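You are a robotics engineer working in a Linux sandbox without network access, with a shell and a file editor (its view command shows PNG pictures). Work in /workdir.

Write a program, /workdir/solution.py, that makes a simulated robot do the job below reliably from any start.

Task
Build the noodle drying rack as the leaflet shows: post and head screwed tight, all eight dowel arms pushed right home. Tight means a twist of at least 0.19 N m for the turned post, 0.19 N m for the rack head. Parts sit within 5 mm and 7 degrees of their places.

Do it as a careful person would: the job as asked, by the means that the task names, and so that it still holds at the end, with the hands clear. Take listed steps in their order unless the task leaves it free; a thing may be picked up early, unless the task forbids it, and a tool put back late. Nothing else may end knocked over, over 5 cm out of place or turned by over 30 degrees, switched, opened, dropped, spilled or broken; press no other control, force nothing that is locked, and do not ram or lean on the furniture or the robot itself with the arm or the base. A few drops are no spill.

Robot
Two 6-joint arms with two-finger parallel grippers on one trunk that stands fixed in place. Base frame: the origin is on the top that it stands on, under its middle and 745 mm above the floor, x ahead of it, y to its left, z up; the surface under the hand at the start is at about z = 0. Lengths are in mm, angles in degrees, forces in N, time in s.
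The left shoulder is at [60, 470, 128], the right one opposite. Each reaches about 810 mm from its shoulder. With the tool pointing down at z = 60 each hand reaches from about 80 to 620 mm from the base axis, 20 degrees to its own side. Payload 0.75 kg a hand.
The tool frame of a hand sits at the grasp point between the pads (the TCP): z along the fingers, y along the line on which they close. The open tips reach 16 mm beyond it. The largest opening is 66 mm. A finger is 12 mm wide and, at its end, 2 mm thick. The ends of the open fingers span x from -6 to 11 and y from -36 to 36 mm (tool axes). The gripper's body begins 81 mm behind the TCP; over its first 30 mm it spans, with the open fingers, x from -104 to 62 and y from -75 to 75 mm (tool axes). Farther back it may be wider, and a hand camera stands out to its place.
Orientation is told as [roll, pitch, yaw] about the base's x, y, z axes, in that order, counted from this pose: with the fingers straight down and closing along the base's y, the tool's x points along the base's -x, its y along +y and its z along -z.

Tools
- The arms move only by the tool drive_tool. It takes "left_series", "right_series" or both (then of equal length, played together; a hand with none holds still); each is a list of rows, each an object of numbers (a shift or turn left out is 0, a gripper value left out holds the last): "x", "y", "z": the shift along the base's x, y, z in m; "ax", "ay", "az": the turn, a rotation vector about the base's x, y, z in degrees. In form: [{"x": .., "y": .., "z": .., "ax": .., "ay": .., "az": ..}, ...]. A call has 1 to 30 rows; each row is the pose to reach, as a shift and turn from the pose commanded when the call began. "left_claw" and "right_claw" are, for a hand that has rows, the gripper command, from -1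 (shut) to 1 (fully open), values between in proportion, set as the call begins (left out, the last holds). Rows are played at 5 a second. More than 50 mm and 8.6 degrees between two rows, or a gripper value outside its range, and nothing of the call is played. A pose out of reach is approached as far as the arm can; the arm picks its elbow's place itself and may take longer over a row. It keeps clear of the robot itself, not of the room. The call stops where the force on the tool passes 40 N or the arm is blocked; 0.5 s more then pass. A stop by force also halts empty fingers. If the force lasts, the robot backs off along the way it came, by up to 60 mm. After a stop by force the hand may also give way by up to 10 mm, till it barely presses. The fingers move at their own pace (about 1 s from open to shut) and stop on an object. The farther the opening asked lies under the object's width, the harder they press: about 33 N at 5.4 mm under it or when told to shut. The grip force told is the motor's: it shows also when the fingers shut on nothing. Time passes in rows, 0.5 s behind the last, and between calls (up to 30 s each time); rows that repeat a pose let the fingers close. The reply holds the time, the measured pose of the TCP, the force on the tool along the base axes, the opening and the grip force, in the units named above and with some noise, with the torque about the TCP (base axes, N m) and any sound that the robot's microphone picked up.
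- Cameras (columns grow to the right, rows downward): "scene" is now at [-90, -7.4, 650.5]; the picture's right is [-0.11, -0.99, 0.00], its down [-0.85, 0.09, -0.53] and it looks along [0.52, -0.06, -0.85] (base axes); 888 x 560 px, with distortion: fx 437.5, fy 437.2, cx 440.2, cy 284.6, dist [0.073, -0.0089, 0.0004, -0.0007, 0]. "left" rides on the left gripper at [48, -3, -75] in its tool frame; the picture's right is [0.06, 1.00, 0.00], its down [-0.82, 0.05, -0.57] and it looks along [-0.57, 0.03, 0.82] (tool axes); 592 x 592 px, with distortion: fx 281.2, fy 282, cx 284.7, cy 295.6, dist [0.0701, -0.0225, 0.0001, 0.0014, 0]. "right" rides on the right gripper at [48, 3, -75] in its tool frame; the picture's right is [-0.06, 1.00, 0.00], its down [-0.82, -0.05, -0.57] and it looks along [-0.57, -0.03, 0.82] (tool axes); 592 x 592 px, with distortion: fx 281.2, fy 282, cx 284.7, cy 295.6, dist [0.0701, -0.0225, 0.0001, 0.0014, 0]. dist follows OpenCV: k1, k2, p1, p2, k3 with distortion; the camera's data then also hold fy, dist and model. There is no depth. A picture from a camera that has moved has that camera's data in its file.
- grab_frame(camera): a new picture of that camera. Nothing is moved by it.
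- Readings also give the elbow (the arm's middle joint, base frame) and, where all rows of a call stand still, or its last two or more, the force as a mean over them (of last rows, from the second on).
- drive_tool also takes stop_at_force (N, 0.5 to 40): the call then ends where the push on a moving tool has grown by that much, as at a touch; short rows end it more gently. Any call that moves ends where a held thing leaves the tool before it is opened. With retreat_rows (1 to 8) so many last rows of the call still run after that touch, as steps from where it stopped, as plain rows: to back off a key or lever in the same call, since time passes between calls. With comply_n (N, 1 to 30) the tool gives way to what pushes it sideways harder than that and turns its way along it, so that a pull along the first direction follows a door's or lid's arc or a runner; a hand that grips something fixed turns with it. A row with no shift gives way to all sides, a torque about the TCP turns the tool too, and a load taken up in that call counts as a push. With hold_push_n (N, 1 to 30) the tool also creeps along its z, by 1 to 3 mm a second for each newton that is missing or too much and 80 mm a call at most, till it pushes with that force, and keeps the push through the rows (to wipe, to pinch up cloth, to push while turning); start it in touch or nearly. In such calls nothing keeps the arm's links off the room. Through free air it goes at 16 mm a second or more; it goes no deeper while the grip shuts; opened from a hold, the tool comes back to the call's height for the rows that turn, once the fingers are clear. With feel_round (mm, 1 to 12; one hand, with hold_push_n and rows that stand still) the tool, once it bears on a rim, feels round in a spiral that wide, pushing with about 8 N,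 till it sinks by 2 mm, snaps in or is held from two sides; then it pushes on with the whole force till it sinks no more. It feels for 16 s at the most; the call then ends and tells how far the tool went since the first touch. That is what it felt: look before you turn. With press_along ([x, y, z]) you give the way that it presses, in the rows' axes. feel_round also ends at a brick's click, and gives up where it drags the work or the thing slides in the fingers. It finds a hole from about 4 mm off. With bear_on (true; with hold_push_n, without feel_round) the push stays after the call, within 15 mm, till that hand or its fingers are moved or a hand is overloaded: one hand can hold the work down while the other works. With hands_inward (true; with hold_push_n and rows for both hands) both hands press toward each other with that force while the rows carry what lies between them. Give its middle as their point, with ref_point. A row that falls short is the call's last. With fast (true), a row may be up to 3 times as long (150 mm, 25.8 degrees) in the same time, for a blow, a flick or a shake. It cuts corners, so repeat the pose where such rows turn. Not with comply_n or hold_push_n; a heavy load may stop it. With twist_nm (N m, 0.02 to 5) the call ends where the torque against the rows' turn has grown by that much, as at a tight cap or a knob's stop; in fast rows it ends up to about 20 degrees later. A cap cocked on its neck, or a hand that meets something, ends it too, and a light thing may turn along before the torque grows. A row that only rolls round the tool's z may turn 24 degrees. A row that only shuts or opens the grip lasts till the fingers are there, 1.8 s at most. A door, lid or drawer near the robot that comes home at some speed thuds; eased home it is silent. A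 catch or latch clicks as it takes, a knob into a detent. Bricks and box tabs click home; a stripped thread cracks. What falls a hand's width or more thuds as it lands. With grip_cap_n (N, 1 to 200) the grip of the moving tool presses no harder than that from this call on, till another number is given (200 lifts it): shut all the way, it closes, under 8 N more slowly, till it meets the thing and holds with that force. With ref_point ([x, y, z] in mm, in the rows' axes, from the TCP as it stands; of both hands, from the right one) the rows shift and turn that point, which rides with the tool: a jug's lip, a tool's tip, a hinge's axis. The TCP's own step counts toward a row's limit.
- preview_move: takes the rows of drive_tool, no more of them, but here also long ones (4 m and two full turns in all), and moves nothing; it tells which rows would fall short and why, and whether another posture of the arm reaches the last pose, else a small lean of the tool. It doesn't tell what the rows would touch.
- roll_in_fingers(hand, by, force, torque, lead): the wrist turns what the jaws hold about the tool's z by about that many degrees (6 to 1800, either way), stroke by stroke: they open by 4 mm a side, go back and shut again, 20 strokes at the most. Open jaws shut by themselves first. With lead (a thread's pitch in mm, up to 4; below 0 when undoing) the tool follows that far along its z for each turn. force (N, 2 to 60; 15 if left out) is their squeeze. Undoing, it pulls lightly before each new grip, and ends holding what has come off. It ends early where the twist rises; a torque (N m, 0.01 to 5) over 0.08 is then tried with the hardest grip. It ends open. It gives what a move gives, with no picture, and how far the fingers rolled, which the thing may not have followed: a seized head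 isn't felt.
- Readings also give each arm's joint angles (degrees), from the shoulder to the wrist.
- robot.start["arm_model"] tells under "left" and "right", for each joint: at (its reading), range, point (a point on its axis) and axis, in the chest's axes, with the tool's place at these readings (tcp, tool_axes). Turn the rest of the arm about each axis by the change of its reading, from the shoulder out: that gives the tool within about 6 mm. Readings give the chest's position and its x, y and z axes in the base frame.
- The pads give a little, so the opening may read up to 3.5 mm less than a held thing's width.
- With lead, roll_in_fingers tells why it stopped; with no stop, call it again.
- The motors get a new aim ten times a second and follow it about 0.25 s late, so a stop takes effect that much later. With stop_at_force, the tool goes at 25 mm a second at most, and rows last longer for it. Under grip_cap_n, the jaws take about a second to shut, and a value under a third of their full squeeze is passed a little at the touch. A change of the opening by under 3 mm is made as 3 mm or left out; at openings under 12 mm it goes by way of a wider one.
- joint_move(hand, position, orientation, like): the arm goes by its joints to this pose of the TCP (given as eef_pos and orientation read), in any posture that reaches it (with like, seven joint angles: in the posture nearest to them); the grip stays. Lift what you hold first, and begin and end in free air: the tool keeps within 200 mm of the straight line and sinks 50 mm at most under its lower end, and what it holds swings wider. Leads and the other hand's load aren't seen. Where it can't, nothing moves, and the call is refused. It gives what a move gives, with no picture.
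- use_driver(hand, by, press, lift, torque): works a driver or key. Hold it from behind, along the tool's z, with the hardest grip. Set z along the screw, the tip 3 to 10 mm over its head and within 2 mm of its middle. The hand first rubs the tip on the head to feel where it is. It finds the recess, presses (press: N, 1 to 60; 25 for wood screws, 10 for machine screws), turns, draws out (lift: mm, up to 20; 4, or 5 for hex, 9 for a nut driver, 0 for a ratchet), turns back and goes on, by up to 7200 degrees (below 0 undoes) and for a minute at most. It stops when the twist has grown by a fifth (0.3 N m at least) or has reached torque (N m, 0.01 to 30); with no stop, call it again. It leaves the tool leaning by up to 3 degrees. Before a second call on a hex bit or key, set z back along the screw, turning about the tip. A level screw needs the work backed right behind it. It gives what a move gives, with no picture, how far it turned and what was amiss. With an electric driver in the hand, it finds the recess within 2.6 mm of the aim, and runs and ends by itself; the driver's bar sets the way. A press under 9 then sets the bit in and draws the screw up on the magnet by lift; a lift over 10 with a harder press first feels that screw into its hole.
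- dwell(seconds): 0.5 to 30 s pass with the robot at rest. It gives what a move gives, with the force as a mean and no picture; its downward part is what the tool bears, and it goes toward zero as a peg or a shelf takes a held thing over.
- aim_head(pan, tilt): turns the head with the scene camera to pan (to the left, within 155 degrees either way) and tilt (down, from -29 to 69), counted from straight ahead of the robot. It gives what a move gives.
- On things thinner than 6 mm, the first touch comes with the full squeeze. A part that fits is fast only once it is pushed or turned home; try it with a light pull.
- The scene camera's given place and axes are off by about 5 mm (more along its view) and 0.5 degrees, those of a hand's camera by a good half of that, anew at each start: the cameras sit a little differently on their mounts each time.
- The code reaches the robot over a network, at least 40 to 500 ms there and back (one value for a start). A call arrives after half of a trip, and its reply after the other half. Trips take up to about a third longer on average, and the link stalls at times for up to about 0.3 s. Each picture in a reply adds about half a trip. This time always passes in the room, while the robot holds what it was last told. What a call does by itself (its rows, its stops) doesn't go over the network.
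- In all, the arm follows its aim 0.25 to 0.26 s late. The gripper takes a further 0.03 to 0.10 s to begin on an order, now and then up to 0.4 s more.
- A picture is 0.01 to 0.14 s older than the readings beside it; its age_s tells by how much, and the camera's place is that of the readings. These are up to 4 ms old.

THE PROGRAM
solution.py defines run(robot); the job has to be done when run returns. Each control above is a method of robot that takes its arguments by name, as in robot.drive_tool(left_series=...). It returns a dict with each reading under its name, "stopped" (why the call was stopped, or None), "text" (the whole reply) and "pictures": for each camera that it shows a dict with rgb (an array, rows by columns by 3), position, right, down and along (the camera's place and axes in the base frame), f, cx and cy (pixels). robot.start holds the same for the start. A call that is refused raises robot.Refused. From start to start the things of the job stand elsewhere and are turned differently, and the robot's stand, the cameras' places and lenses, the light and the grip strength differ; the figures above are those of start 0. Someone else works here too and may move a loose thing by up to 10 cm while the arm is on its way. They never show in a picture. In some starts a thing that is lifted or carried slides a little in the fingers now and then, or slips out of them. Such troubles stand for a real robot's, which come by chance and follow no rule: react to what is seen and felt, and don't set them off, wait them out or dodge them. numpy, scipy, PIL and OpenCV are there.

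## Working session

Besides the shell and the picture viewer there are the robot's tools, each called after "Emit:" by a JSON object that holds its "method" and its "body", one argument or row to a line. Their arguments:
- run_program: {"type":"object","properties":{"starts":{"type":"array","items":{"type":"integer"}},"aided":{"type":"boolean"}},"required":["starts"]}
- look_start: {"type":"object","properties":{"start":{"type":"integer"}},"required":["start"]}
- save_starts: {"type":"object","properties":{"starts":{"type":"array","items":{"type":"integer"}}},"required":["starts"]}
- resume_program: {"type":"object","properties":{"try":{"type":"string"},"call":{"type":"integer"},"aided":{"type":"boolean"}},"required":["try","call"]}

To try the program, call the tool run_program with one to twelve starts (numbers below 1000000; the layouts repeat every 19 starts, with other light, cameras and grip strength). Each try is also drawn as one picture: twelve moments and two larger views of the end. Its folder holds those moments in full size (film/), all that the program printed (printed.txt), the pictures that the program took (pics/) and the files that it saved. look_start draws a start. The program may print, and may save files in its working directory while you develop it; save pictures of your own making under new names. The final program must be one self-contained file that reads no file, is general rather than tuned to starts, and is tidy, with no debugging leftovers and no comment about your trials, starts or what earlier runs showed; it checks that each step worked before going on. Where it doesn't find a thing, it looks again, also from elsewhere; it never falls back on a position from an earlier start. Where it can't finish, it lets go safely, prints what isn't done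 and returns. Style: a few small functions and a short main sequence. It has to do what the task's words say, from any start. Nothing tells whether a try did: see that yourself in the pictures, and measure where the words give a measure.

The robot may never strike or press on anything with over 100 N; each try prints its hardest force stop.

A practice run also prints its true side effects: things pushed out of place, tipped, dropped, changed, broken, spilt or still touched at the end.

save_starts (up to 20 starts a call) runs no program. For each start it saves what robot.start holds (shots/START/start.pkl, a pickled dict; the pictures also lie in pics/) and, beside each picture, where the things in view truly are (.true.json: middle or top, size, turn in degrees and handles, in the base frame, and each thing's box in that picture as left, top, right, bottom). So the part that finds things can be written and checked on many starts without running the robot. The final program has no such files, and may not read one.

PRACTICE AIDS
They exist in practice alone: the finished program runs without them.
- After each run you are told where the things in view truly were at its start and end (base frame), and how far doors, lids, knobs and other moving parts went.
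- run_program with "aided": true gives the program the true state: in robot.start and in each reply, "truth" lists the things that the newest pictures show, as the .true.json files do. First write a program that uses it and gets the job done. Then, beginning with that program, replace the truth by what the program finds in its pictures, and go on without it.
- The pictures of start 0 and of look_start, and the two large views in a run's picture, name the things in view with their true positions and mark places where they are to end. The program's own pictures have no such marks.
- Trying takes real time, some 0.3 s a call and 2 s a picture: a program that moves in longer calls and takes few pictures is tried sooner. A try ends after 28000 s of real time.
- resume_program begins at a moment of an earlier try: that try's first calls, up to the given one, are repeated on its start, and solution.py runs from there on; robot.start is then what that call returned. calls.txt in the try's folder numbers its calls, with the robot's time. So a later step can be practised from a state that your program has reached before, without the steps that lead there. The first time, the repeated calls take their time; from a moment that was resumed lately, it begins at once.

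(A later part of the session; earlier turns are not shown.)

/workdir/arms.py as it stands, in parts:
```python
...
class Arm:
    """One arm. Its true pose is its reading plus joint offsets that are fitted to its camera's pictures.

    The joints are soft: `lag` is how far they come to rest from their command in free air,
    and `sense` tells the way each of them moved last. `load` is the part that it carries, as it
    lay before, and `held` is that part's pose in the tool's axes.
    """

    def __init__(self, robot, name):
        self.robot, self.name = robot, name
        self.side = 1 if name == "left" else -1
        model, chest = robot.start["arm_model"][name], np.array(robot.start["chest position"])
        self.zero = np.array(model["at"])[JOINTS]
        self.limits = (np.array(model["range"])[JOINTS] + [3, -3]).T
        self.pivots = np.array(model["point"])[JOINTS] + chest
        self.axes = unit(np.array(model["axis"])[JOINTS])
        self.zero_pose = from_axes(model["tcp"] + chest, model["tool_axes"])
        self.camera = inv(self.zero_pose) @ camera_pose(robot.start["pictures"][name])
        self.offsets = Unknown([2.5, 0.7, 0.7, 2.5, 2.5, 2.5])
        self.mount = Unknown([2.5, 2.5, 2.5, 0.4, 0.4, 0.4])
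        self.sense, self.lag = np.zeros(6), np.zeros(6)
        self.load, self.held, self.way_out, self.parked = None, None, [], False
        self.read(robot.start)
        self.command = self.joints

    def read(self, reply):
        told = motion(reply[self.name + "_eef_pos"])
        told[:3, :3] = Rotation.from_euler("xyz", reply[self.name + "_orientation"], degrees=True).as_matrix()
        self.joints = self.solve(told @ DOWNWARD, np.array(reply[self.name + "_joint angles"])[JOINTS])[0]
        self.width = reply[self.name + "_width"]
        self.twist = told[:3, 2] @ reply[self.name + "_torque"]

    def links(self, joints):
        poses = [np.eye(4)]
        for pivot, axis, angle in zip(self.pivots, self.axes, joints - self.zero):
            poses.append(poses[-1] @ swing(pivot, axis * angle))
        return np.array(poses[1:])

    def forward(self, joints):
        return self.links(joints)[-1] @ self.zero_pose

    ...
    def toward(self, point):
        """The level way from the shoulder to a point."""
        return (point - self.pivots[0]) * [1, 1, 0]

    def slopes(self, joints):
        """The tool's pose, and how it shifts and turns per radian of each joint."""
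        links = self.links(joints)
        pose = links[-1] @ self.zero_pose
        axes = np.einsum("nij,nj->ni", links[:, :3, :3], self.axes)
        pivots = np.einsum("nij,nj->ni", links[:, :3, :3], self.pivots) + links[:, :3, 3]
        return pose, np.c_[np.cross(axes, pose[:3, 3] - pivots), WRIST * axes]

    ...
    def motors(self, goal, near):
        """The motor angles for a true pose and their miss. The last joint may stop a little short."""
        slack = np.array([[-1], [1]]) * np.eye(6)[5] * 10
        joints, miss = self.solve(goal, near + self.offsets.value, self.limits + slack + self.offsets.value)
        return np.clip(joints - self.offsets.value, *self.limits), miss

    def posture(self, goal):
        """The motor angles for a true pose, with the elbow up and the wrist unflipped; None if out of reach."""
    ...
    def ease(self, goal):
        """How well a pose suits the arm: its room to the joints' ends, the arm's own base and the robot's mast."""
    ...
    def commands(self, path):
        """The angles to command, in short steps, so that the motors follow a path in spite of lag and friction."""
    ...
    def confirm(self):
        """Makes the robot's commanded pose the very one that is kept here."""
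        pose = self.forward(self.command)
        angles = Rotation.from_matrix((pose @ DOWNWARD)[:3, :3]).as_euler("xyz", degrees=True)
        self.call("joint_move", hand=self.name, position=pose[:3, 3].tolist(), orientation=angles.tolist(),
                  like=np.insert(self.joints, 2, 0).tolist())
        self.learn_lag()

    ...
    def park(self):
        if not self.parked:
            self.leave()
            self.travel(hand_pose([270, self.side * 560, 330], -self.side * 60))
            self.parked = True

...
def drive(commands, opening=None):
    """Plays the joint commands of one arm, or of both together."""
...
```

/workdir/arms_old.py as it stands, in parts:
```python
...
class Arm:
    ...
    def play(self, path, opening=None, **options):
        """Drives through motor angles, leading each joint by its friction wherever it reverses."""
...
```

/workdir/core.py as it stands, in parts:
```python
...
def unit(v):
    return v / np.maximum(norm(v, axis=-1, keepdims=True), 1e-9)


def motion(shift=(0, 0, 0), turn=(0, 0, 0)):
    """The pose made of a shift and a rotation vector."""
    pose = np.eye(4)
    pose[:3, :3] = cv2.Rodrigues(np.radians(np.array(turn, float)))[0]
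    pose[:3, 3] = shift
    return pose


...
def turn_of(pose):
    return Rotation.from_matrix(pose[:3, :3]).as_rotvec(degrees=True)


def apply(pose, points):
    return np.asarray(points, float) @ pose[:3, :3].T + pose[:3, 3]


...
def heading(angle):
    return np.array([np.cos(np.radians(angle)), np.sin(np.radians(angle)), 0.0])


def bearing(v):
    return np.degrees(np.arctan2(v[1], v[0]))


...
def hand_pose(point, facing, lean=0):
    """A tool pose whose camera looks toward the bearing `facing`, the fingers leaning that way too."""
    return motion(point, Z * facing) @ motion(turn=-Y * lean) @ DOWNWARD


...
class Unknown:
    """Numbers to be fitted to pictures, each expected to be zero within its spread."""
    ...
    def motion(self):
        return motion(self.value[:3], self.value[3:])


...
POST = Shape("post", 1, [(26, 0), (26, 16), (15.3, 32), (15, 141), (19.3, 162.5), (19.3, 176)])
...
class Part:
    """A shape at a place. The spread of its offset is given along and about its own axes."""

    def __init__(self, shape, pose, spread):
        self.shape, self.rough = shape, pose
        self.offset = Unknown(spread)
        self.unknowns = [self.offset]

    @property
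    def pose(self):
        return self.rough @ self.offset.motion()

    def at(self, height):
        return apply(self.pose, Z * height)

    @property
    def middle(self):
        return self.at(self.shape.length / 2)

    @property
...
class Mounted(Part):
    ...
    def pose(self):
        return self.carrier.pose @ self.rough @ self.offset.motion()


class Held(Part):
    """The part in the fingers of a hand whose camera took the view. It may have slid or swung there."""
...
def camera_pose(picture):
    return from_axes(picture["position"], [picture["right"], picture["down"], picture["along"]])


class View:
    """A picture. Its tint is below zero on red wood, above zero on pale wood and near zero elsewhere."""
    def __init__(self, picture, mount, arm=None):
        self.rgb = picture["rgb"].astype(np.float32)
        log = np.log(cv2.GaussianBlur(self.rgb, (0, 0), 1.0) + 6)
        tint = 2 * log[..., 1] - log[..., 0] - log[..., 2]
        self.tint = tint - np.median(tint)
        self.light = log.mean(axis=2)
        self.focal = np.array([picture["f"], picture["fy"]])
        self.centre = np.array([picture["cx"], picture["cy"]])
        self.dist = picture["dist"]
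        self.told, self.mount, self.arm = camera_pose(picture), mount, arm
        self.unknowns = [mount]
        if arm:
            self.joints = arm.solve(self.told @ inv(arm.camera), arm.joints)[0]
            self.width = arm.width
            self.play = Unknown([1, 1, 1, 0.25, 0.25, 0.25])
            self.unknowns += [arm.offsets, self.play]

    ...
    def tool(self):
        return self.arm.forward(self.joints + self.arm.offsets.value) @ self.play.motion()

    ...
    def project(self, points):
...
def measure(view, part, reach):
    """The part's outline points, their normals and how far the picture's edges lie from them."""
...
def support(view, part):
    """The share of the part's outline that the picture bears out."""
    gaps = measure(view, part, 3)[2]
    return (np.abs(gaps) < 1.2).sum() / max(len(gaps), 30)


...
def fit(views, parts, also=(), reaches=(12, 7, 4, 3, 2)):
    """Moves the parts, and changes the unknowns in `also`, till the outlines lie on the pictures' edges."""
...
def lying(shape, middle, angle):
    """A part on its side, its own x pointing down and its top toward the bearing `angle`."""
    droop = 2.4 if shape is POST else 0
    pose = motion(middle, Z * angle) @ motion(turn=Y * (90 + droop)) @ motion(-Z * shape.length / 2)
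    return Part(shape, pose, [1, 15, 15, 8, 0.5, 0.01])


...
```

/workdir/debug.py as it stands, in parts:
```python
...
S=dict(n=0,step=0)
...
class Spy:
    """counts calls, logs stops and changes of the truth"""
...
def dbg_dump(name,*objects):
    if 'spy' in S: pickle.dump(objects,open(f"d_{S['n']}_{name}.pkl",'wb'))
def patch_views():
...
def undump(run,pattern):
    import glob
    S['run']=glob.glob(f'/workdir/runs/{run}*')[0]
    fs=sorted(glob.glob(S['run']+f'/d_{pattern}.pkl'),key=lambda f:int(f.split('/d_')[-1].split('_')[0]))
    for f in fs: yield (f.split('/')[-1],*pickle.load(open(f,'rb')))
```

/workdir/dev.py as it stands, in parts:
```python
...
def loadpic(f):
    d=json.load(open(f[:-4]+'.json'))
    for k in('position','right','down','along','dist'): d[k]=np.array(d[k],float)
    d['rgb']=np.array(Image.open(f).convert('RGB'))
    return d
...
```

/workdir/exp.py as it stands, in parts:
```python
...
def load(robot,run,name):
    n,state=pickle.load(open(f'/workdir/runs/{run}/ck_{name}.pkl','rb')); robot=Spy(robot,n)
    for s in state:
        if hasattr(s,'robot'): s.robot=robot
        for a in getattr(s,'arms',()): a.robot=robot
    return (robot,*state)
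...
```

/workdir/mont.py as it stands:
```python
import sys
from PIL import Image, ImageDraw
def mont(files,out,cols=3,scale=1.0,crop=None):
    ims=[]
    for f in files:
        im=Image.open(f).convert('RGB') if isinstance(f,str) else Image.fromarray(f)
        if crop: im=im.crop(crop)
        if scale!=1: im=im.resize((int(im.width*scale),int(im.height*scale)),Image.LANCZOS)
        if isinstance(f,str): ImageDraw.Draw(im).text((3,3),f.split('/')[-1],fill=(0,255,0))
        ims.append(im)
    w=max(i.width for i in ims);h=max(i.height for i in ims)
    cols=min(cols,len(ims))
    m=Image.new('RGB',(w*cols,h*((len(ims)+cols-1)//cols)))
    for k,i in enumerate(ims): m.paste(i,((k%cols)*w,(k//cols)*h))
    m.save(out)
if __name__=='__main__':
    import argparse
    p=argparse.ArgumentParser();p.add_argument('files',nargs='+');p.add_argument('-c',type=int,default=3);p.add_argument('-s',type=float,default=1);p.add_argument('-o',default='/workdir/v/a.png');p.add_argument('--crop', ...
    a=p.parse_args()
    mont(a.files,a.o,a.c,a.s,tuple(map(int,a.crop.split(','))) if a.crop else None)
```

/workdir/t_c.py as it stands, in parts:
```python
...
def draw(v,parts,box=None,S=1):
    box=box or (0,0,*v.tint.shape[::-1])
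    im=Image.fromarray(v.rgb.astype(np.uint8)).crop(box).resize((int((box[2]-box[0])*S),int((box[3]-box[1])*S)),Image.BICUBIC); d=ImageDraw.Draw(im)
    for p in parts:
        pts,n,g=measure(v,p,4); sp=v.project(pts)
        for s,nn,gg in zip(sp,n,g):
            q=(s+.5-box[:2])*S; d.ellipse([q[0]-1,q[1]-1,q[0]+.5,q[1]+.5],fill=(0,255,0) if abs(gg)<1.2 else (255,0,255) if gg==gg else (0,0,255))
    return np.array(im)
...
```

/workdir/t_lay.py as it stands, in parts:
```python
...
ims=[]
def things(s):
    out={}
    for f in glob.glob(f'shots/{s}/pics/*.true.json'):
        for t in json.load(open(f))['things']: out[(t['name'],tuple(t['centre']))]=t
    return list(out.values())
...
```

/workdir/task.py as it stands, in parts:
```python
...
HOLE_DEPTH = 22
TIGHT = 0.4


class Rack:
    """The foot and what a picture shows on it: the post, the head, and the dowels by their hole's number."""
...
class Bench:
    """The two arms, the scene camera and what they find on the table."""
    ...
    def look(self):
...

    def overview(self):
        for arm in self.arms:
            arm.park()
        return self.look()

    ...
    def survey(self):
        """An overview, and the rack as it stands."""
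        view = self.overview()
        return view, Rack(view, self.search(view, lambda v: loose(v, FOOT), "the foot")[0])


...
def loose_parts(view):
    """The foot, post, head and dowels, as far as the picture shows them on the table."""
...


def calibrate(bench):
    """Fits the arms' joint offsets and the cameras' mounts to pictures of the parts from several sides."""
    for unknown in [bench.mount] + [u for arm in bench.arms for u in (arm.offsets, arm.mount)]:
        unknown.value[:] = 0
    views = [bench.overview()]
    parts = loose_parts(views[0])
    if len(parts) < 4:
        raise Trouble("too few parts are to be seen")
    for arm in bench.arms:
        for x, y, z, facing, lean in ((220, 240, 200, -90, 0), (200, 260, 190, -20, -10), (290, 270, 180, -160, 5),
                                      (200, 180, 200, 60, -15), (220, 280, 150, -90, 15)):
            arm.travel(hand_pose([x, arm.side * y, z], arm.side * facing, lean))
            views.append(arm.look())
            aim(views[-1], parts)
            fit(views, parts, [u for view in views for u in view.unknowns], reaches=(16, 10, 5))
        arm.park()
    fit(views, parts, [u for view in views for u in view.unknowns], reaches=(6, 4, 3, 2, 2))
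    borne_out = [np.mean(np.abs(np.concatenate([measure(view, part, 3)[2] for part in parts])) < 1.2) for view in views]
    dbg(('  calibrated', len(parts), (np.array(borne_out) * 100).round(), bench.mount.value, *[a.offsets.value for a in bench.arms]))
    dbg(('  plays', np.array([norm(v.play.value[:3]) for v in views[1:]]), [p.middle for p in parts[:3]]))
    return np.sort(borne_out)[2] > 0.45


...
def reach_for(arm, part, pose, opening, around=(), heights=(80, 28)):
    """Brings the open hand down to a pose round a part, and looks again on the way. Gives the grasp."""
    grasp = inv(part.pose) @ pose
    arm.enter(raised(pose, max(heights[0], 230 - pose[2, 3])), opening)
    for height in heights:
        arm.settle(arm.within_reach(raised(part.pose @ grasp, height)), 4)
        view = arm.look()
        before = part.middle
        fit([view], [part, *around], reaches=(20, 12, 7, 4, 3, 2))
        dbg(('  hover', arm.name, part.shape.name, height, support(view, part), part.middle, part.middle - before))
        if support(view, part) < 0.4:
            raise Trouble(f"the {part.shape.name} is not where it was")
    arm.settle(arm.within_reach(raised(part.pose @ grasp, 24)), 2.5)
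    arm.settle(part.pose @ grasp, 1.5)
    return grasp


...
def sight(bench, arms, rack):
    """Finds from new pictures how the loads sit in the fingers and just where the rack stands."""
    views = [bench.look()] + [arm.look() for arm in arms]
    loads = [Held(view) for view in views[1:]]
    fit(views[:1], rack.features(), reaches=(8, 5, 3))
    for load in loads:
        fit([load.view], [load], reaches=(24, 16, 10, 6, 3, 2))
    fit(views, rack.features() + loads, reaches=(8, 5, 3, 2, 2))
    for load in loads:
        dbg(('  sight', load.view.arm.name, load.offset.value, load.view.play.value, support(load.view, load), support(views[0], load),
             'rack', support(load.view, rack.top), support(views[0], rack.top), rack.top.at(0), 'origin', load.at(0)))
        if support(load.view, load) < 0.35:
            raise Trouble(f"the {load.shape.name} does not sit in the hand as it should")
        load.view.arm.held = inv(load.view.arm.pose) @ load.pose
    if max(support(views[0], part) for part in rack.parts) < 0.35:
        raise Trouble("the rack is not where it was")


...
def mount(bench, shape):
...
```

```bash
cd /workdir && cat > t_c3.py <<'E'
from t_c import *
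class Rb: start=pickle.load(open(f'/workdir/shots/0/start.pkl','rb'))
b=Bench(Rb); F=sorted(glob.glob('runs/025_start0/pics/*.png')); fs=F[3:14]+F[15:17]
views=[View(loadpic(fs[0]),b.mount)]; parts=loose_parts(views[0])[:11]
T=things(0)
for p in parts:
    t=min(T,key=lambda t:norm(np.array(t['centre'])-p.middle)+100*(p.shape.name not in t['name'] or 'rest' in t['name'])); c=np.array(t['centre'],float)
    if p.shape in(FOOT,HEAD): p.rough=motion(c*[1,1,0]); p.offset.spread[:2]=.02
    else:
        ang=bearing(p.axis); p.rough=lying(p.shape,c-heading(ang)*6.5*(p.shape is POST),ang).pose; p.offset.spread[:]=[.2,.02,.02,.3,.2,.01]
    p.offset.value[:]=0
for f in fs[1:]:
    arm=b.arms['right' in f]; pic=loadpic(f); arm.joints=arm.posture(camera_pose(pic)@inv(arm.camera)); views.append(View(pic,arm.mount,arm)); aim(views[-1],parts)
    views[-1].play.spread*=3
    fit(views,parts,[u for view in views for u in view.unknowns],reaches=(16,10,5))
fit(views,parts,[u for view in views for u in view.unknowns],reaches=(6,4,3,2,2))
print([a.offsets.value for a in b.arms],[a.mount.value for a in b.arms],b.mount.value,[p.middle for p in parts[:3]])
np.set_printoptions(precision=2)
for v in views[1:]:
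    pl=v.tool@inv(v.play.motion()); d=(v.tool-pl)[:3,3]; rad=unit(v.arm.toward(pl[:3,3])); tan=np.cross(Z,rad)
    print(v.joints.round(),'rad/tan/z',np.array([d@rad,d@tan,d[2]]),turn_of(v.tool@inv(pl)), np.mean(np.abs(np.concatenate([measure(v, part, 3)[2] for part in parts])) < 1.2).round(2))
mont([draw(v,parts) for v in views[1:5]+views[-2:]],'v/a.png',3)
E
python3 t_c3.py
```

```text
[array([ 2. , -0.1,  0.2, -2.6, -2.1,  2.5]), array([ 1. , -0. , -0.1, -1.8, -0.8,  2. ])] [array([ 1. ,  2.4,  3.6, -0.3, -0.1, -0.2]), array([ 0.5, -0.1, -0.1, -0. ,  0.2,  0.2])] [-1.7 -1.7  0.  -0.1 -0.   0.4] [array([260. ,  13. ,  10.4]), array([452.4, 311.5,  23.2]), array([ 327. , -314.1,   27.5])]
[ 55. -14. 111.   0.  83. -35.] rad/tan/z [ 0.62 -2.11  0.02] [ 0.1  -0.04  0.06] 0.5
[ 49. -15. 113.   8.  92.  28.] rad/tan/z [-0.13 -1.87 -0.26] [-0.24 -0.26  0.1 ] 0.59
[  35.   -8.  108.    7.   85. -126.] rad/tan/z [-1.82 -1.59 -0.24] [0.18 0.26 0.08] 0.5
[ 53. -12. 109.  17.  78. 110.] rad/tan/z [-1.63 -2.29 -0.52] [-0.1  -0.92  0.02] 0.63
[ 38. -26. 131.  15.  68. -56.] rad/tan/z [ 0.01 -2.32  0.8 ] [ 0.03 -0.21 -0.08] 0.49
[ 56. -14. 111.  -0.  83. -34.] rad/tan/z [0.17 0.4  0.21] [-0.08  0.02 -0.08] 0.69
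[ 52. -14. 112.   7.  90.  30.] rad/tan/z [-0.22  0.47  0.17] [ 0.21 -0.16 -0.05] 0.62
[  38.   -8.  109.    6.   83. -124.] rad/tan/z [ 0.54  0.01 -0.83] [-0.35  0.29  0.03] 0.6
[ 55. -12. 109.  16.  77. 111.] rad/tan/z [-0.03 -0.14  0.48] [ 0.1  -0.31 -0.14] 0.63
[ 40. -26. 132.  14.  65. -55.] rad/tan/z [-0.28  0.63  0.08] [-0.14 -0.11 -0.05] 0.64
[64. 30. 67.  3. 86. -3.] rad/tan/z [ 1.08  1.76 -0.38] [ 0.23 -0.37  0.18] 0.56
[64. 32. 74.  3. 76. -3.] rad/tan/z [ 0.94  2.71 -0.81] [0.04 0.05 0.15] 0.46
```

```bash
cd /workdir && cat > solution.py <<'E'
import sys; sys.path.insert(0,'/workdir')
from task import *
import debug
def run(robot):
    debug.patch_views(); b=Bench(debug.Spy(robot)); views=[b.overview()]; rng=np.random.default_rng(1)
    for arm in b.arms:
        n=0
        while n<18:
            p=np.array([rng.uniform(150,360),rng.uniform(0,330)*arm.side,rng.uniform(130,230)])
            f=bearing(np.array([220,arm.side*rng.uniform(0,250),0])-p)+rng.uniform(-50,50)
            g=hand_pose(p,f,rng.uniform(-15,25))
            if arm.ease(g)<15: continue
            n+=1; j0=arm.joints; drive({arm:arm.commands([arm.posture(g)])})
            if n%2: arm.confirm()
            v=arm.look(); v.came=arm.joints-j0; v.lagv=arm.command-arm.joints; views.append(v)
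        arm.park()
    dbg_dump('views',b,views)
E
```

```text
(no output)
```

Emit:
{"method": "run_program", "body": {
  "starts": [0,6]
}}

```text
start 0: the program ran to its end; ended at 188 s after 103 calls; force stops 0; side effects: none; picture: runs/026_start0/film.png
truly, at the start (base frame, mm): noodle rack foot middle [260.0, 13.0, 20.0], turned 165.0 degrees; dowel arm middle [190.0, 326.0, 20.0], turned 6.0 degrees; dowel arm middle [195.0, 283.0, 20.0], turned 6.0 degrees; dowel arm middle [200.0, 241.0, 20.0], turned 6.0 degrees; dowel arm middle [205.0, 196.0, 20.0], turned 6.0 degrees; dowel arm middle [168.0, -180.0, 20.0], turned 1.0 degrees; dowel arm middle [169.0, -223.0, 20.0], turned 1.0 degrees; dowel arm middle [170.0, -266.0, 20.0], turned 1.0 degrees; dowel arm middle [171.0, -309.0, 20.0], turned 1.0 degrees; turned post middle [453.0, 318.0, 23.0], turned 85.0 degrees; rack head middle [327.0, -314.0, 28.0], turned -118.0 degrees; rack leaflet middle [524.0, -404.0, 133.0], turned -90.0 degrees; dowel rest middle [170.0, -246.0, 10.0], turned -89.0 degrees; dowel rest middle [198.0, 261.0, 10.0], turned -84.0 degrees
truly, at the end (base frame, mm): noodle rack foot middle [260.0, 13.0, 20.0], turned 165.0 degrees; dowel arm middle [190.0, 326.0, 20.0], turned 6.0 degrees; dowel arm middle [195.0, 283.0, 20.0], turned 6.0 degrees; dowel arm middle [200.0, 241.0, 20.0], turned 6.0 degrees; dowel arm middle [205.0, 196.0, 20.0], turned 6.0 degrees; dowel arm middle [168.0, -180.0, 20.0], turned 1.0 degrees; dowel arm middle [169.0, -223.0, 20.0], turned 1.0 degrees; dowel arm middle [170.0, -266.0, 20.0], turned 1.0 degrees; dowel arm middle [171.0, -309.0, 20.0], turned 1.0 degrees; turned post middle [453.0, 318.0, 23.0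], turned 85.0 degrees; rack head middle [327.0, -314.0, 28.0], turned -118.0 degrees; rack leaflet middle [524.0, -404.0, 133.0], turned -90.0 degrees; fine semolina bag middle [565.0, 520.0, 85.0], turned -80.0 degrees

start 6: the program ran to its end; ended at 190 s after 103 calls; force stops 0; side effects: none; picture: runs/026_start6/film.png
truly, at the start (base frame, mm): noodle rack foot middle [252.0, 39.0, 20.0], turned 85.0 degrees; dowel arm middle [170.0, 320.0, 20.0], turned 11.0 degrees; dowel arm middle [179.0, 278.0, 20.0], turned 11.0 degrees; dowel arm middle [187.0, 236.0, 20.0], turned 11.0 degrees; dowel arm middle [196.0, 192.0, 20.0], turned 11.0 degrees; dowel arm middle [154.0, -215.0, 20.0], turned 18.0 degrees; dowel arm middle [167.0, -256.0, 20.0], turned 18.0 degrees; dowel arm middle [181.0, -297.0, 20.0], turned 18.0 degrees; dowel arm middle [195.0, -337.0, 20.0], turned 18.0 degrees; turned post middle [418.0, 305.0, 23.0], turned -128.0 degrees; rack head middle [346.0, -233.0, 28.0], turned -175.0 degrees; dowel rest middle [175.0, -277.0, 10.0], turned -72.0 degrees; dowel rest middle [183.0, 256.0, 10.0], turned -79.0 degrees; rack leaflet middle [536.0, -397.0, 133.0], turned -90.0 degrees
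truly, at the end (base frame, mm): noodle rack foot middle [252.0, 39.0, 20.0], turned 85.0 degrees; dowel arm middle [170.0, 320.0, 20.0], turned 11.0 degrees; dowel arm middle [179.0, 278.0, 20.0], turned 11.0 degrees; dowel arm middle [187.0, 236.0, 20.0], turned 11.0 degrees; dowel arm middle [196.0, 192.0, 20.0], turned 11.0 degrees; dowel arm middle [154.0, -215.0, 20.0], turned 18.0 degrees; dowel arm middle [167.0, -256.0, 20.0], turned 18.0 degrees; dowel arm middle [181.0, -297.0, 20.0], turned 18.0 degrees; dowel arm middle [195.0, -337.0, 20.0], turned 18.0 degrees; turned post middle [418.0, 305.0, 23.0], turned -128.0 degrees; rack head middle [346.0, -233.0, 28.0], turned -175.0 degrees; fine semolina bag middle [565.0, 520.0, 85.0], turned -80.0 degrees; rack leaflet middle [536.0, -397.0, 133.0], turned -90.0 degrees; dowel rest middle [175.0, -277.0, 10.0], turned -72.0 degrees
```

```bash
cd /workdir && cat > t_c4.py <<'E'
from t_c import *
import debug
debug.patch_views()
s=int(sys.argv[1]); np.set_printoptions(precision=2)
_,b,views=next(debug.undump(f'026_start{s}','*_views'))
parts=loose_parts(views[0])[:11]; T=things(s)
for p in parts:
    t=min(T,key=lambda t:norm(np.array(t['centre'])-p.middle)+100*(p.shape.name not in t['name'] or 'rest' in t['name'])); c=np.array(t['centre'],float)
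    if p.shape in(FOOT,HEAD): p.rough=motion(c*[1,1,0]); p.offset.spread[:2]=.02
    else:
        ang=bearing(p.axis); p.rough=lying(p.shape,c-heading(ang)*6.5*(p.shape is POST),ang).pose; p.offset.spread[:]=[.2,.02,.02,.3,.2,.01]
    p.offset.value[:]=0
out={}
for arm in b.arms:
    V=[v for v in views[1:] if v.arm is arm]
    for i,v in enumerate(V):
        aim(v,parts); v.play.spread*=3
        fit(V[max(0,i-4):i+1],parts,[u for w in V[max(0,i-4):i+1] for u in w.unknowns],reaches=(16,10,5))
    fit(V,parts,[u for w in V for u in w.unknowns],reaches=(10,6,4,3,2,2))
    print(arm.name,arm.offsets.value,arm.mount.value)
    for v in V:
        pl=v.tool@inv(v.play.motion()); d=(v.tool-pl)[:3,3]; rad=unit(v.arm.toward(pl[:3,3])); tan=np.cross(Z,rad)
        g=np.concatenate([measure(v, part, 3)[2] for part in parts])
        print(v.joints.round(),np.sign(v.came).astype(int),round(norm(arm.toward(pl[:3,3]))),np.array([d@rad,d@tan,d[2]]).round(1),turn_of(v.tool@inv(pl)).round(1),np.mean(np.abs(g)<1.2).round(2),len(g))
pickle.dump((b,views,parts),open(f'/tmp/cal{s}.pkl','wb'))
E
python3 t_c4.py 0 > /tmp/c0.txt & python3 t_c4.py 6 > /tmp/c6.txt; wait; cat /tmp/c0.txt | head -20;  grep -h "^right" /tmp/c0.txt; cat /tmp/c6.txt | tail -19;  grep -h "^left" /tmp/c6.txt
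```

```text
left [ 2.07  0.15  0.02 -2.79 -1.91  2.57] [-0.57  1.75  3.37 -0.49 -0.01 -0.07]
[ 37. -17. 125.   2.  73. -99.] [ 1  1  1  1 -1 -1] 258 [ 0.8 -2.8 -0.3] [ 0.3  0.5 -0.1] 0.42 795
[ 49.  10.  86.   5.  81. -55.] [ 1  1 -1  1  1  1] 428 [-0.1  1.7 -0.3] [-0.1 -0.1  0.1] 0.51 842
[ 51. -17. 121.   1.  76. -75.] [ 1 -1  1 -1 -1 -1] 268 [ 2.3 -2.7  0.1] [ 0.2  0.4 -0. ] 0.49 1029
[ 79.  -2. 101. -19.  66.  52.] [ 1  1 -1 -1 -1  1] 412 [-0.4  1.7  0.2] [ 0.1 -0.4  0. ] 0.62 793
[  29.   13.   85.   17.   99. -132.] [-1  1 -1  1  1 -1] 376 [-1.7 -0.7 -0.9] [-0.3  0.1  0. ] 0.5 615
[ 76. -20. 122.  -7.  60.  24.] [ 1 -1  1 -1 -1  1] 317 [ 1.8 -0.9  0. ] [ 0.1 -0.5  0.1] 0.54 780
[ 49. -34. 127.  12.  73. -47.] [-1 -1  1  1  1 -1] 236 [ 2.  -1.7  0.8] [-0.1 -0.2 -0. ] 0.44 915
[ 65. -12. 108.  -4.  85.  81.] [ 1  1 -1 -1  1  1] 299 [-2.3 -2.5 -0.5] [-0.2 -0.4  0.1] 0.62 993
[ 40.  10.  88.  21.  77. -78.] [-1  1 -1  1 -1 -1] 435 [-0.5  1.9 -0.2] [-0.2 -0.5  0. ] 0.52 755
[ 37.  -5. 102.  -5.  87. -50.] [-1 -1  1 -1  1  1] 325 [-1.9 -0.8  0.6] [0.  0.  0.1] 0.45 1340
[  60.   36.   39.   -1.  103. -144.] [ 1  1 -1  1  1 -1] 528 [-0.5  1.  -0.7] [ 0.2 -0.2  0.1] 0.61 709
[  59.   24.   68.    2.   89. -107.] [-1 -1  1  1 -1  1] 479 [ 1.1 -0.1  0.4] [ 0.2 -0.2  0.1] 0.69 641
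[ 68. -14. 116.  -2.  76.  53.] [ 1 -1  1 -1 -1  1] 291 [-0.8 -2.  -0.5] [-0.3 -0.4  0.1] 0.53 988
[ 47.   4.  89.  -7.  89. -80.] [-1  1 -1 -1  1 -1] 383 [-0.4 -0.6  0.1] [0.2 0.1 0.1] 0.5 1112
[  48.   37.   51.   11.  103. -131.] [ 1  1 -1  1  1 -1] 497 [-0.9  0.4  0.5] [-0.1 -0.4  0. ] 0.55 503
[  60.   29.   60.    2.   93. -143.] [ 1 -1  1 -1 -1 -1] 494 [ 0.5  1.1 -0.5] [-0.1  0.2  0.2] 0.69 690
[ 42. -14. 110.  -0.  84. -69.] [-1 -1  1 -1 -1  1] 291 [-0.3 -2.4  0.4] [ 0.1 -0.1  0.1] 0.52 1170
[78. 11. 90. -8. 77. 75.] [ 1  1 -1 -1 -1  1] 424 [-0.2  0.9 -0.9] [ 0.  -0.4 -0. ] 0.67 731
right [ 0.94  0.12 -0.15 -1.85 -0.75  2.14] [ 0.77 -0.21 -0.49 -0.06  0.25  0.22]
right [ 0.94  0.12 -0.15 -1.85 -0.75  2.14] [ 0.77 -0.21 -0.49 -0.06  0.25  0.22]
right [-0.62 -0.63  0.54  2.76 -0.71  0.52] [ 1.7   0.4   2.27 -0.04 -0.15 -0.13]
[  28.   11.   83.   15.  102. -134.] [ 1  1 -1  1 -1 -1] 366 [-2.2 -0.8 -1. ] [-0.1 -0.1  0. ] 0.75 767
[ 57.  10.  95.  -9.  79. -63.] [ 1 -1  1 -1 -1  1] 385 [-0.3  0.7 -0.4] [ 0.1 -0.2 -0. ] 0.66 1271
[ 53. -10. 114.  -9.  79. -67.] [-1 -1  1 -1 -1 -1] 288 [-0.1  0.4  0. ] [ 0.1 -0.2 -0. ] 0.67 1386
[  44.   25.   71.   11.   94. -129.] [-1  1 -1  1  1 -1] 448 [-1.3  0.4 -1. ] [-0.2 -0.2 -0. ] 0.66 797
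[ 75.  17.  86. -10.  99. 155.] [ 1 -1  1 -1  1  1] 364 [-0.2  0.3  0. ] [ 0.   0.  -0.1] 0.69 570
[ 35. -12. 115.  22.  70. -73.] [-1 -1  1  1 -1 -1] 327 [-1.   0.2  0.5] [ 0.  -0.2  0.1] 0.7 962
[ 47. -32. 123.   0.  88. -51.] [ 1 -1  1 -1  1  1] 194 [-1.  -0.2  0.7] [ 0.1 -0.1 -0.1] 0.74 1133
[ 63.   1. 108.  -4.  72. -86.] [ 1  1 -1 -1 -1 -1] 344 [ 0.9  0.  -0.4] [0.2 0.3 0.1] 0.68 546
[  54.   10.   93.   -3.   77. -120.] [-1  1 -1  1  1 -1] 406 [ 0.3 -0.7 -1.5] [ 0.1  0.5 -0. ] 0.67 735
[ 51. -15. 124.   2.  67. -29.] [-1 -1  1  1 -1  1] 276 [ 0.7 -0.3  0.2] [ 0.1 -0.1  0.1] 0.72 1413
[78.  9. 87. -9. 82. 78.] [ 1  1 -1 -1  1  1] 412 [-0.5  0.3  0.8] [ 0.3 -0.2 -0.1] 0.76 778
[  43.   -1.   99.   -5.   81. -108.] [-1 -1  1  1 -1 -1] 356 [-0.8 -0.2 -0.3] [-0.  -0.1 -0.1] 0.6 772
[ 62.  -5. 112.   9.  71.  98.] [ 1 -1  1  1 -1  1] 328 [-0.2 -0.1  0.2] [0.1 0.1 0.2] 0.76 883
[ 70.   3. 105.   4.  70. 127.] [ 1  1 -1 -1 -1  1] 368 [-0.1  0.9  0.7] [0.2 0.1 0.1] 0.73 860
[ 67.  13.  79.   8.  77. 141.] [-1  1 -1  1  1  1] 463 [-0.9 -0.6  0.5] [ 0.2  0.2 -0.1] 0.75 1007
[ 53.  -1. 107.   1.  85.   2.] [-1 -1  1 -1  1 -1] 306 [ 0.3 -0.5 -0.7] [ 0.1 -0.   0.1] 0.76 996
[ 65.  -7. 109.   6.  65. 155.] [ 1 -1  1  1 -1  1] 362 [0.3 0.  0.5] [0.1 0.2 0.1] 0.78 694
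[ 59.  34.  57.   1.  87. 149.] [-1  1 -1 -1  1 -1] 522 [-1.6 -0.2 -1.4] [ 0.1  0.1 -0.2] 0.73 928
left [ 1.65  0.16  0.2  -3.34 -1.1   3.88] [-0.77 -2.84 -1.42 -0.13  0.1  -0.03]
```

```bash
cd /workdir && cat > t_c5.py <<'E'
from t_c import *
import debug
debug.patch_views(); np.set_printoptions(precision=2)
rows={}
for s in(0,6):
    debug.S['run']=f'runs/026_start{s}'
    b,views,parts=pickle.load(open(f'/tmp/cal{s}.pkl','rb'))
    for arm in b.arms:
        D=[]
        for v in views[1:]:
            if v.arm is not arm: continue
            J=[]
            for part in parts:
                P,n,g=measure(v,part,3); ok=np.abs(g)<1.2; P,n=P[ok],n[ok]
                pull=((v.project(P+0.01*np.eye(3)[:,None])-v.project(P))*n).sum(axis=2).T/.01; J.append(np.c_[pull,np.cross(P,pull)])
            J=np.concatenate(J); tool=v.tool; nom=arm.forward(v.joints); nomc=nom@arm.camera
            E=v.pose@inv(nomc); w=np.radians(turn_of(E)); t=(v.pose-nomc)[:3,3]-np.cross(w,nomc[:3,3])
            L=arm.links(v.joints+arm.offsets.value/2); piv=np.einsum('nij,nj->ni',L[:,:3,:3],arm.pivots)+L[:,:3,3]; ax=np.einsum('nij,nj->ni',L[:,:3,:3],arm.axes)
            D.append(dict(H=J.T@J,y=np.r_[t,w],L=L,piv=piv,ax=ax,cam=(nomc+v.pose)/2,q=v.joints,came=np.sign(v.came),lag=v.lagv,tool=tool))
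        rows[s,arm.name]=D
pickle.dump(rows,open('/tmp/rows.pkl','wb'))
E
python3 t_c5.py; cat > t_c6.py <<'E'
import numpy as np,pickle
np.set_printoptions(precision=2,suppress=True,linewidth=200)
rows=pickle.load(open('/tmp/rows.pkl','rb')); r=np.pi/180
rot=lambda a,p: np.r_[np.cross(p,a),a]*r; tr=lambda a: np.r_[a,0,0,0]
def cols(d,keys):
    C=[(rot(d['ax'][i],d['piv'][i]),3) for i in range(6)]+[(tr(d['cam'][:3,i]),2.5) for i in range(3)]+[(rot(d['cam'][:3,i],d['cam'][:3,3]),.4) for i in range(3)]
    for k in keys:
        if k=='base': C+=[(tr(e),4) for e in np.eye(3)]
        if k=='basetilt': C+=[(rot(e,d['piv'][0]),.5) for e in np.eye(3)[:2]]
        if k=='lash': C+=[(rot(d['ax'][i],d['piv'][i])*d['came'][i],.3) for i in range(6)]
        if k=='lag': C+=[(rot(d['ax'][i],d['piv'][i])*d['lag'][i],.3) for i in range(6)]
        if k=='gain': C+=[(rot(d['ax'][i],d['piv'][i])*d['q'][i]/57,1) for i in range(6)]
        if k=='len': C+=[(tr((v:=d['piv'][i+1]-d['piv'][i])/np.linalg.norm(v)),2) for i in(1,2)]
        if k=='side': C+=[(tr(d['ax'][1]),4)]
        if k=='tilt': C+=[(rot(d['L'][i][:3,j],d['piv'][i]),.5) for i in range(5) for j in range(3)]
        if k=='shift': C+=[(tr(d['L'][i][:3,j]),2) for i in range(5) for j in range(3)]
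        if k[:3]=='sin': n=int(k[3:]); C+=[(rot(d['ax'][i],d['piv'][i])*f(n*d['q'][i]*r),.5) for i in range(6) for f in(np.sin,np.cos)]
        if k=='grav': C+=[(rot(d['ax'][i],d['piv'][i])*(np.cross((d['cam'][:3,3]+d['piv'][max(i+1,4) if i<5 else 5])/2-d['piv'][i],[0,0,-1])@d['ax'][i]/200),1) for i in range(1,5)]
    return np.array([c*s for c,s in C]).T,np.array([s for c,s in C])
def solve(D,keys):
    A=[cols(d,keys)[0] for d in D]; W=[np.linalg.inv(np.linalg.inv(d['H']/6+1e-9*np.eye(6))+(M:=np.array([tr(e)*.2 for e in np.eye(3)]+[rot(e,d['tool'][:3,3])*.05 for e in np.eye(3)])).T@M) for d in D]
    N=sum(a.T@w@a for a,w in zip(A,W))+np.eye(A[0].shape[1]); g=sum(a.T@w@d['y'] for a,w,d in zip(A,W,D)); x=np.linalg.solve(N,g); e=[]
    for a,w,d in zip(A,W,D):
        xx=np.linalg.solve(N-a.T@w@a,g-a.T@w@d['y']); res=d['y']-a@xx; p=d['tool'][:3,3]*[1,1,.3]; e.append(np.r_[res[:3]+np.cross(res[3:],p),res[3:]/r])
    e=np.array(e); return np.sqrt((e[:,:3]**2).sum(1).mean()),np.sqrt((e[:,3:]**2).sum(1).mean()),x*cols(D[0],keys)[1]
for keys in([],['base'],['base','basetilt'],['side'],['lash'],['lag'],['gain'],['len'],['tilt'],['shift'],['grav'],['sin1'],['sin2'],['sin3'],['sin4'],['base','lash'],['base','gain'],['base','grav'],['base','shift','tilt'],['base','sin2'],['base','grav','lash','len']):
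    R=[solve(D,keys) for D in rows.values()]; print(keys,np.array([x[0] for x in R]),np.array([x[1] for x in R]))
    if keys in(['base'],['side'],['lash']): print(np.array([x[2] for x in R]))
E
python3 t_c6.py
```

```text
[] [2.23 0.87 1.41 1.35] [0.53 0.2  0.45 0.31]
['base'] [0.9  0.65 0.99 0.79] [0.28 0.19 0.33 0.33]
[[ 0.73  0.34 -0.51 -2.86 -1.66  1.38  2.22  3.58  2.65 -0.47 -0.27 -0.13 -9.11 -3.57 -3.33]
 [ 0.58  0.12 -0.21 -1.95 -0.71  1.83  0.34 -0.03 -0.64 -0.06  0.29  0.23 -2.51  1.38 -0.5 ]
 [ 0.97  0.24 -0.1  -3.32 -0.93  3.3   0.66 -1.71 -2.03 -0.03 -0.07 -0.05 -4.23 -1.79 -2.04]
 [-0.63 -0.31 -0.37  2.6  -0.27  0.55  1.69  0.33  3.1  -0.08 -0.15 -0.14 -2.61 -2.11 -2.13]]
['base', 'basetilt'] [0.91 0.59 0.95 0.58] [0.31 0.18 0.31 0.23]
['side'] [1.67 0.78 1.12 1.35] [0.27 0.2  0.29 0.28]
[[ 1.22  0.14 -0.27 -2.9  -1.63  1.7   0.27  0.62  5.04 -0.57 -0.16 -0.19 -6.11]
 [ 0.75  0.1  -0.17 -1.96 -0.73  1.99  0.61 -0.4  -0.36 -0.07  0.32  0.24  1.9 ]
 [ 1.14  0.16  0.06 -3.37 -0.98  3.45 -0.24 -3.31 -0.75 -0.1  -0.04 -0.05 -3.57]
 [-0.33 -0.66  0.45  2.7  -0.65  0.73  1.94  0.02  3.18 -0.07 -0.19 -0.08 -1.53]]
['lash'] [2.25 0.91 1.34 1.34] [0.54 0.21 0.47 0.33]
[[ 1.78  0.22 -0.24 -2.6  -1.7   2.14  0.14  2.16  4.89 -0.38 -0.08 -0.2   0.01 -0.02 -0.04 -0.06  0.03 -0.01]
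 [ 0.96  0.16 -0.25 -1.88 -0.68  2.19  0.78 -0.38 -0.25 -0.08  0.31  0.24  0.01 -0.02  0.01 -0.02  0.    0.01]
 [ 1.44  0.13  0.13 -3.18 -1.04  3.63 -0.32 -2.32 -0.53  0.06  0.02 -0.12  0.02 -0.01 -0.04 -0.05 -0.01 -0.  ]
 [-0.48 -0.76  0.43  2.61 -0.57  0.64  1.83 -0.28  3.7  -0.05 -0.18 -0.13  0.02  0.06  0.01 -0.06 -0.01  0.01]]
['lag'] [2.25 0.88 1.33 1.36] [0.55 0.2  0.45 0.31]
['gain'] [2.22 0.88 1.42 1.05] [0.58 0.2  0.47 0.32]
['len'] [2.26 0.91 1.41 1.12] [0.54 0.2  0.44 0.31]
['tilt'] [1.65 0.74 1.06 0.99] [0.35 0.19 0.29 0.26]
['shift'] [1.57 0.75 1.05 0.97] [0.27 0.2  0.28 0.29]
['grav'] [2.18 0.84 1.43 1.23] [0.56 0.2  0.45 0.32]
['sin1'] [2.2  0.97 1.44 1.07] [0.58 0.2  0.47 0.32]
['sin2'] [2.1  1.01 1.39 1.11] [0.58 0.2  0.47 0.33]
['sin3'] [2.03 1.02 1.34 1.14] [0.56 0.21 0.46 0.33]
['sin4'] [2.01 1.03 1.29 1.2 ] [0.53 0.21 0.44 0.32]
['base', 'lash'] [0.81 0.69 0.87 0.82] [0.29 0.2  0.33 0.33]
['base', 'gain'] [0.76 0.66 0.86 0.8 ] [0.28 0.19 0.3  0.33]
['base', 'grav'] [0.91 0.57 0.99 0.81] [0.28 0.2  0.32 0.33]
['base', 'shift', 'tilt'] [0.71 0.63 0.83 0.76] [0.26 0.19 0.28 0.25]
['base', 'sin2'] [0.82 0.69 0.92 0.88] [0.28 0.19 0.31 0.32]
['base', 'grav', 'lash', 'len'] [0.73 0.62 0.77 0.85] [0.27 0.2  0.3  0.33]
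```

```bash
cd /workdir && python3 - <<'E'
s=open('arms.py').read()
s=s.replace('''        self.mount = Unknown([2.5, 2.5, 2.5, 0.4, 0.4, 0.4])
''','''        self.base = Unknown([5, 5, 2.5, 0.2, 0.2, 0.01])
        self.mount = Unknown([2.5, 2.5, 2.5, 0.4, 0.4, 0.4])
        self.unknowns = [self.offsets, self.base, self.mount]
''')
s=s.replace('''    @property
    def pose(self):
        return self.forward(self.joints + self.offsets.value)
''','''    def stand(self):
        return motion(self.pivots[0]) @ self.base.motion() @ motion(-self.pivots[0])

    def true_pose(self, joints):
        return self.stand() @ self.forward(joints + self.offsets.value)

    @property
    def pose(self):
        return self.true_pose(self.joints)
''')
s=s.replace('''        slack = np.array([[-1], [1]]) * np.eye(6)[5] * 10
        joints, miss = self.solve(goal, near + self.offsets.value, self.limits + slack + self.offsets.value)
        return np.clip(joints - self.offsets.value, *self.limits), miss''','''        offsets, slack = self.offsets.value, np.array([[-10], [10]]) * np.eye(6)[5]
        joints, miss = self.solve(inv(self.stand()) @ goal, near + offsets, self.limits + slack + offsets)
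        return np.clip(joints - offsets, *self.limits), miss''')
s=s.replace("Its true pose is its reading plus joint offsets that are fitted to its camera's pictures.","Its true pose is its reading corrected by offsets of its joints and base, fitted to pictures.")
open('arms.py','w').write(s)
s=open('core.py').read()
s=s.replace("self.unknowns += [arm.offsets, self.play]","self.unknowns = [*arm.unknowns, self.play]").replace("return self.arm.forward(self.joints + self.arm.offsets.value) @ self.play.motion()","return self.arm.true_pose(self.joints) @ self.play.motion()")
open('core.py','w').write(s)
s=open('task.py').read()
s=s.replace("for u in (arm.offsets, arm.mount)]:","for u in arm.unknowns]:")
s=s.replace('''((220, 240, 200, -90, 0), (200, 260, 190, -20, -10), (290, 270, 180, -160, 5),
                                      (200, 180, 200, 60, -15), (220, 280, 150, -90, 15)):''','''VIEWPOINTS:''')
s=s.replace("TIGHT = 0.4\n",'''TIGHT = 0.4
VIEWPOINTS = [(220, 240, 200, -90, 0), (170, 280, 160, -20, -10), (300, 270, 180, -160, 5), (320, 60, 200, 150, 0),
              (230, 20, 170, 100, 5), (200, 150, 200, 40, -15), (140, 120, 150, -30, 20)]
''')
s=s.replace("*[a.offsets.value for a in bench.arms]","*[np.r_[a.offsets.value, a.base.value[:3]] for a in bench.arms]")
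s=s.replace("    loads = [Held(view) for view in views[1:]]\n","    dbg_dump('sight', views, rack)\n    loads = [Held(view) for view in views[1:]]\n")
s=s.replace("        before = part.middle\n","        dbg_dump('hover', view, part, around)\n        dbg_before = part.middle\n").replace("part.middle - before))","part.middle - dbg_before))")
s=s.replace("        view = self.overview()\n","        view = self.overview()\n        dbg_dump('survey', view, self)\n")
open('task.py','w').write(s)
E
cat > t_prof.py <<'E'
from t_c import *
class Rb: start=pickle.load(open(f'/workdir/shots/0/start.pkl','rb'))
b=Bench(Rb); arm=b.arms[0]; arm.offsets.value[:]=[0.73,0.34,-0.51,-2.86,-1.66,1.38]; arm.mount.value[:]=[2.22,3.58,2.65,-0.47,-0.27,-0.13]; arm.base.value[:3]=[-9.11,-3.57,-3.33]
for k in range(19): print(np.array([Bench(Rb).arms[0].ease(hand_pose([x,y,z],f,l)) for x,y,z,f,l in VIEWPOINTS])); break
P='runs/025_start0/pics/'; ims=[]; R=[]
def view(n,w):
    pic=loadpic(P+n+'_left.png'); arm.joints=np.array([44,2,113,96,54,64.]) if w<40 else arm.posture(camera_pose(pic)@inv(arm.camera)); arm.width=w; return View(pic,arm.mount,arm)
for n in('088','090','122','124','154','156','187','189','103','136','169','200'):
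    held=n in('103','136','169','200'); v=view(n,28 if held else 54)
    if held: p=Part(POST,v.tool@inv(hand_pose([0,0,25],180,15))@lying(POST,[-17,0,23],0).pose,[5,5,8,3,3,.01])
    else: p=lying(POST,[452,311,23],85); p.offset.spread[0]=.3
    fit([v],[p],reaches=(24,16,10,6,5,5)); pts,nn,g=measure(v,p,6)
    loc=apply(inv(p.pose),pts); d=apply(inv(v.pose),pts)[:,2]; R.append(np.c_[loc[:,2],g*d/281,d]); print(n,p.middle,support(v,p))
    if n in('187','189','200'): ims.append(draw(v,[p]))
R=np.concatenate(R); R=R[~np.isnan(R[:,1])]
for z in range(0,180,8):
    m=(R[:,0]>=z-.01)&(R[:,0]<z+7.99)
    if m.sum()>5: print(z,m.sum(),np.percentile(R[m,1],[25,50,75]).round(2).tolist())
mont(ims,'v/a.png',3)
E
python3 t_prof.py
```

```text
[25.  25.  25.  19.6  2.4 25.  24.5]
088 [452.6 313.8  21.3] 0.596958174904943
090 [453.  315.8  21.1] 0.5506329113924051
122 [451.  314.8  21.2] 0.6086956521739131
124 [451.1 315.9  21.1] 0.5471698113207547
154 [449.  315.8  21.2] 0.65748031496063
156 [449.1 315.5  20.7] 0.658307210031348
187 [449.  316.   21.1] 0.57421875
189 [449.4 317.4  20.8] 0.5314465408805031
103 [261.2  33.1 152.2] 0.2719546742209632
136 [263.4  34.3 152.2] 0.2808988764044944
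169 [262.1  32.6 153.2] 0.22752808988764045
200 [262.8  33.1 149.9] 0.24512534818941503
0 240 [-0.98, -0.19, 0.05]
8 40 [-0.57, -0.5, -0.24]
16 387 [-0.66, -0.23, 0.02]
32 16 [0.19, 0.24, 0.28]
40 41 [-0.24, -0.19, -0.06]
48 57 [-0.25, -0.22, -0.15]
56 62 [-0.21, -0.15, -0.1]
64 70 [-0.18, -0.11, -0.06]
72 77 [-0.18, -0.11, -0.05]
80 73 [-0.17, -0.12, -0.05]
88 71 [-0.14, -0.06, -0.02]
96 76 [-0.07, -0.03, 0.01]
104 90 [-0.02, 0.02, 0.08]
112 91 [0.01, 0.05, 0.12]
120 89 [0.09, 0.15, 0.19]
128 90 [0.13, 0.17, 0.21]
136 153 [-0.05, 0.17, 0.27]
144 221 [-0.76, -0.55, -0.31]
152 82 [-0.22, -0.02, 0.15]
160 11 [-0.1, -0.0, 0.5]
```

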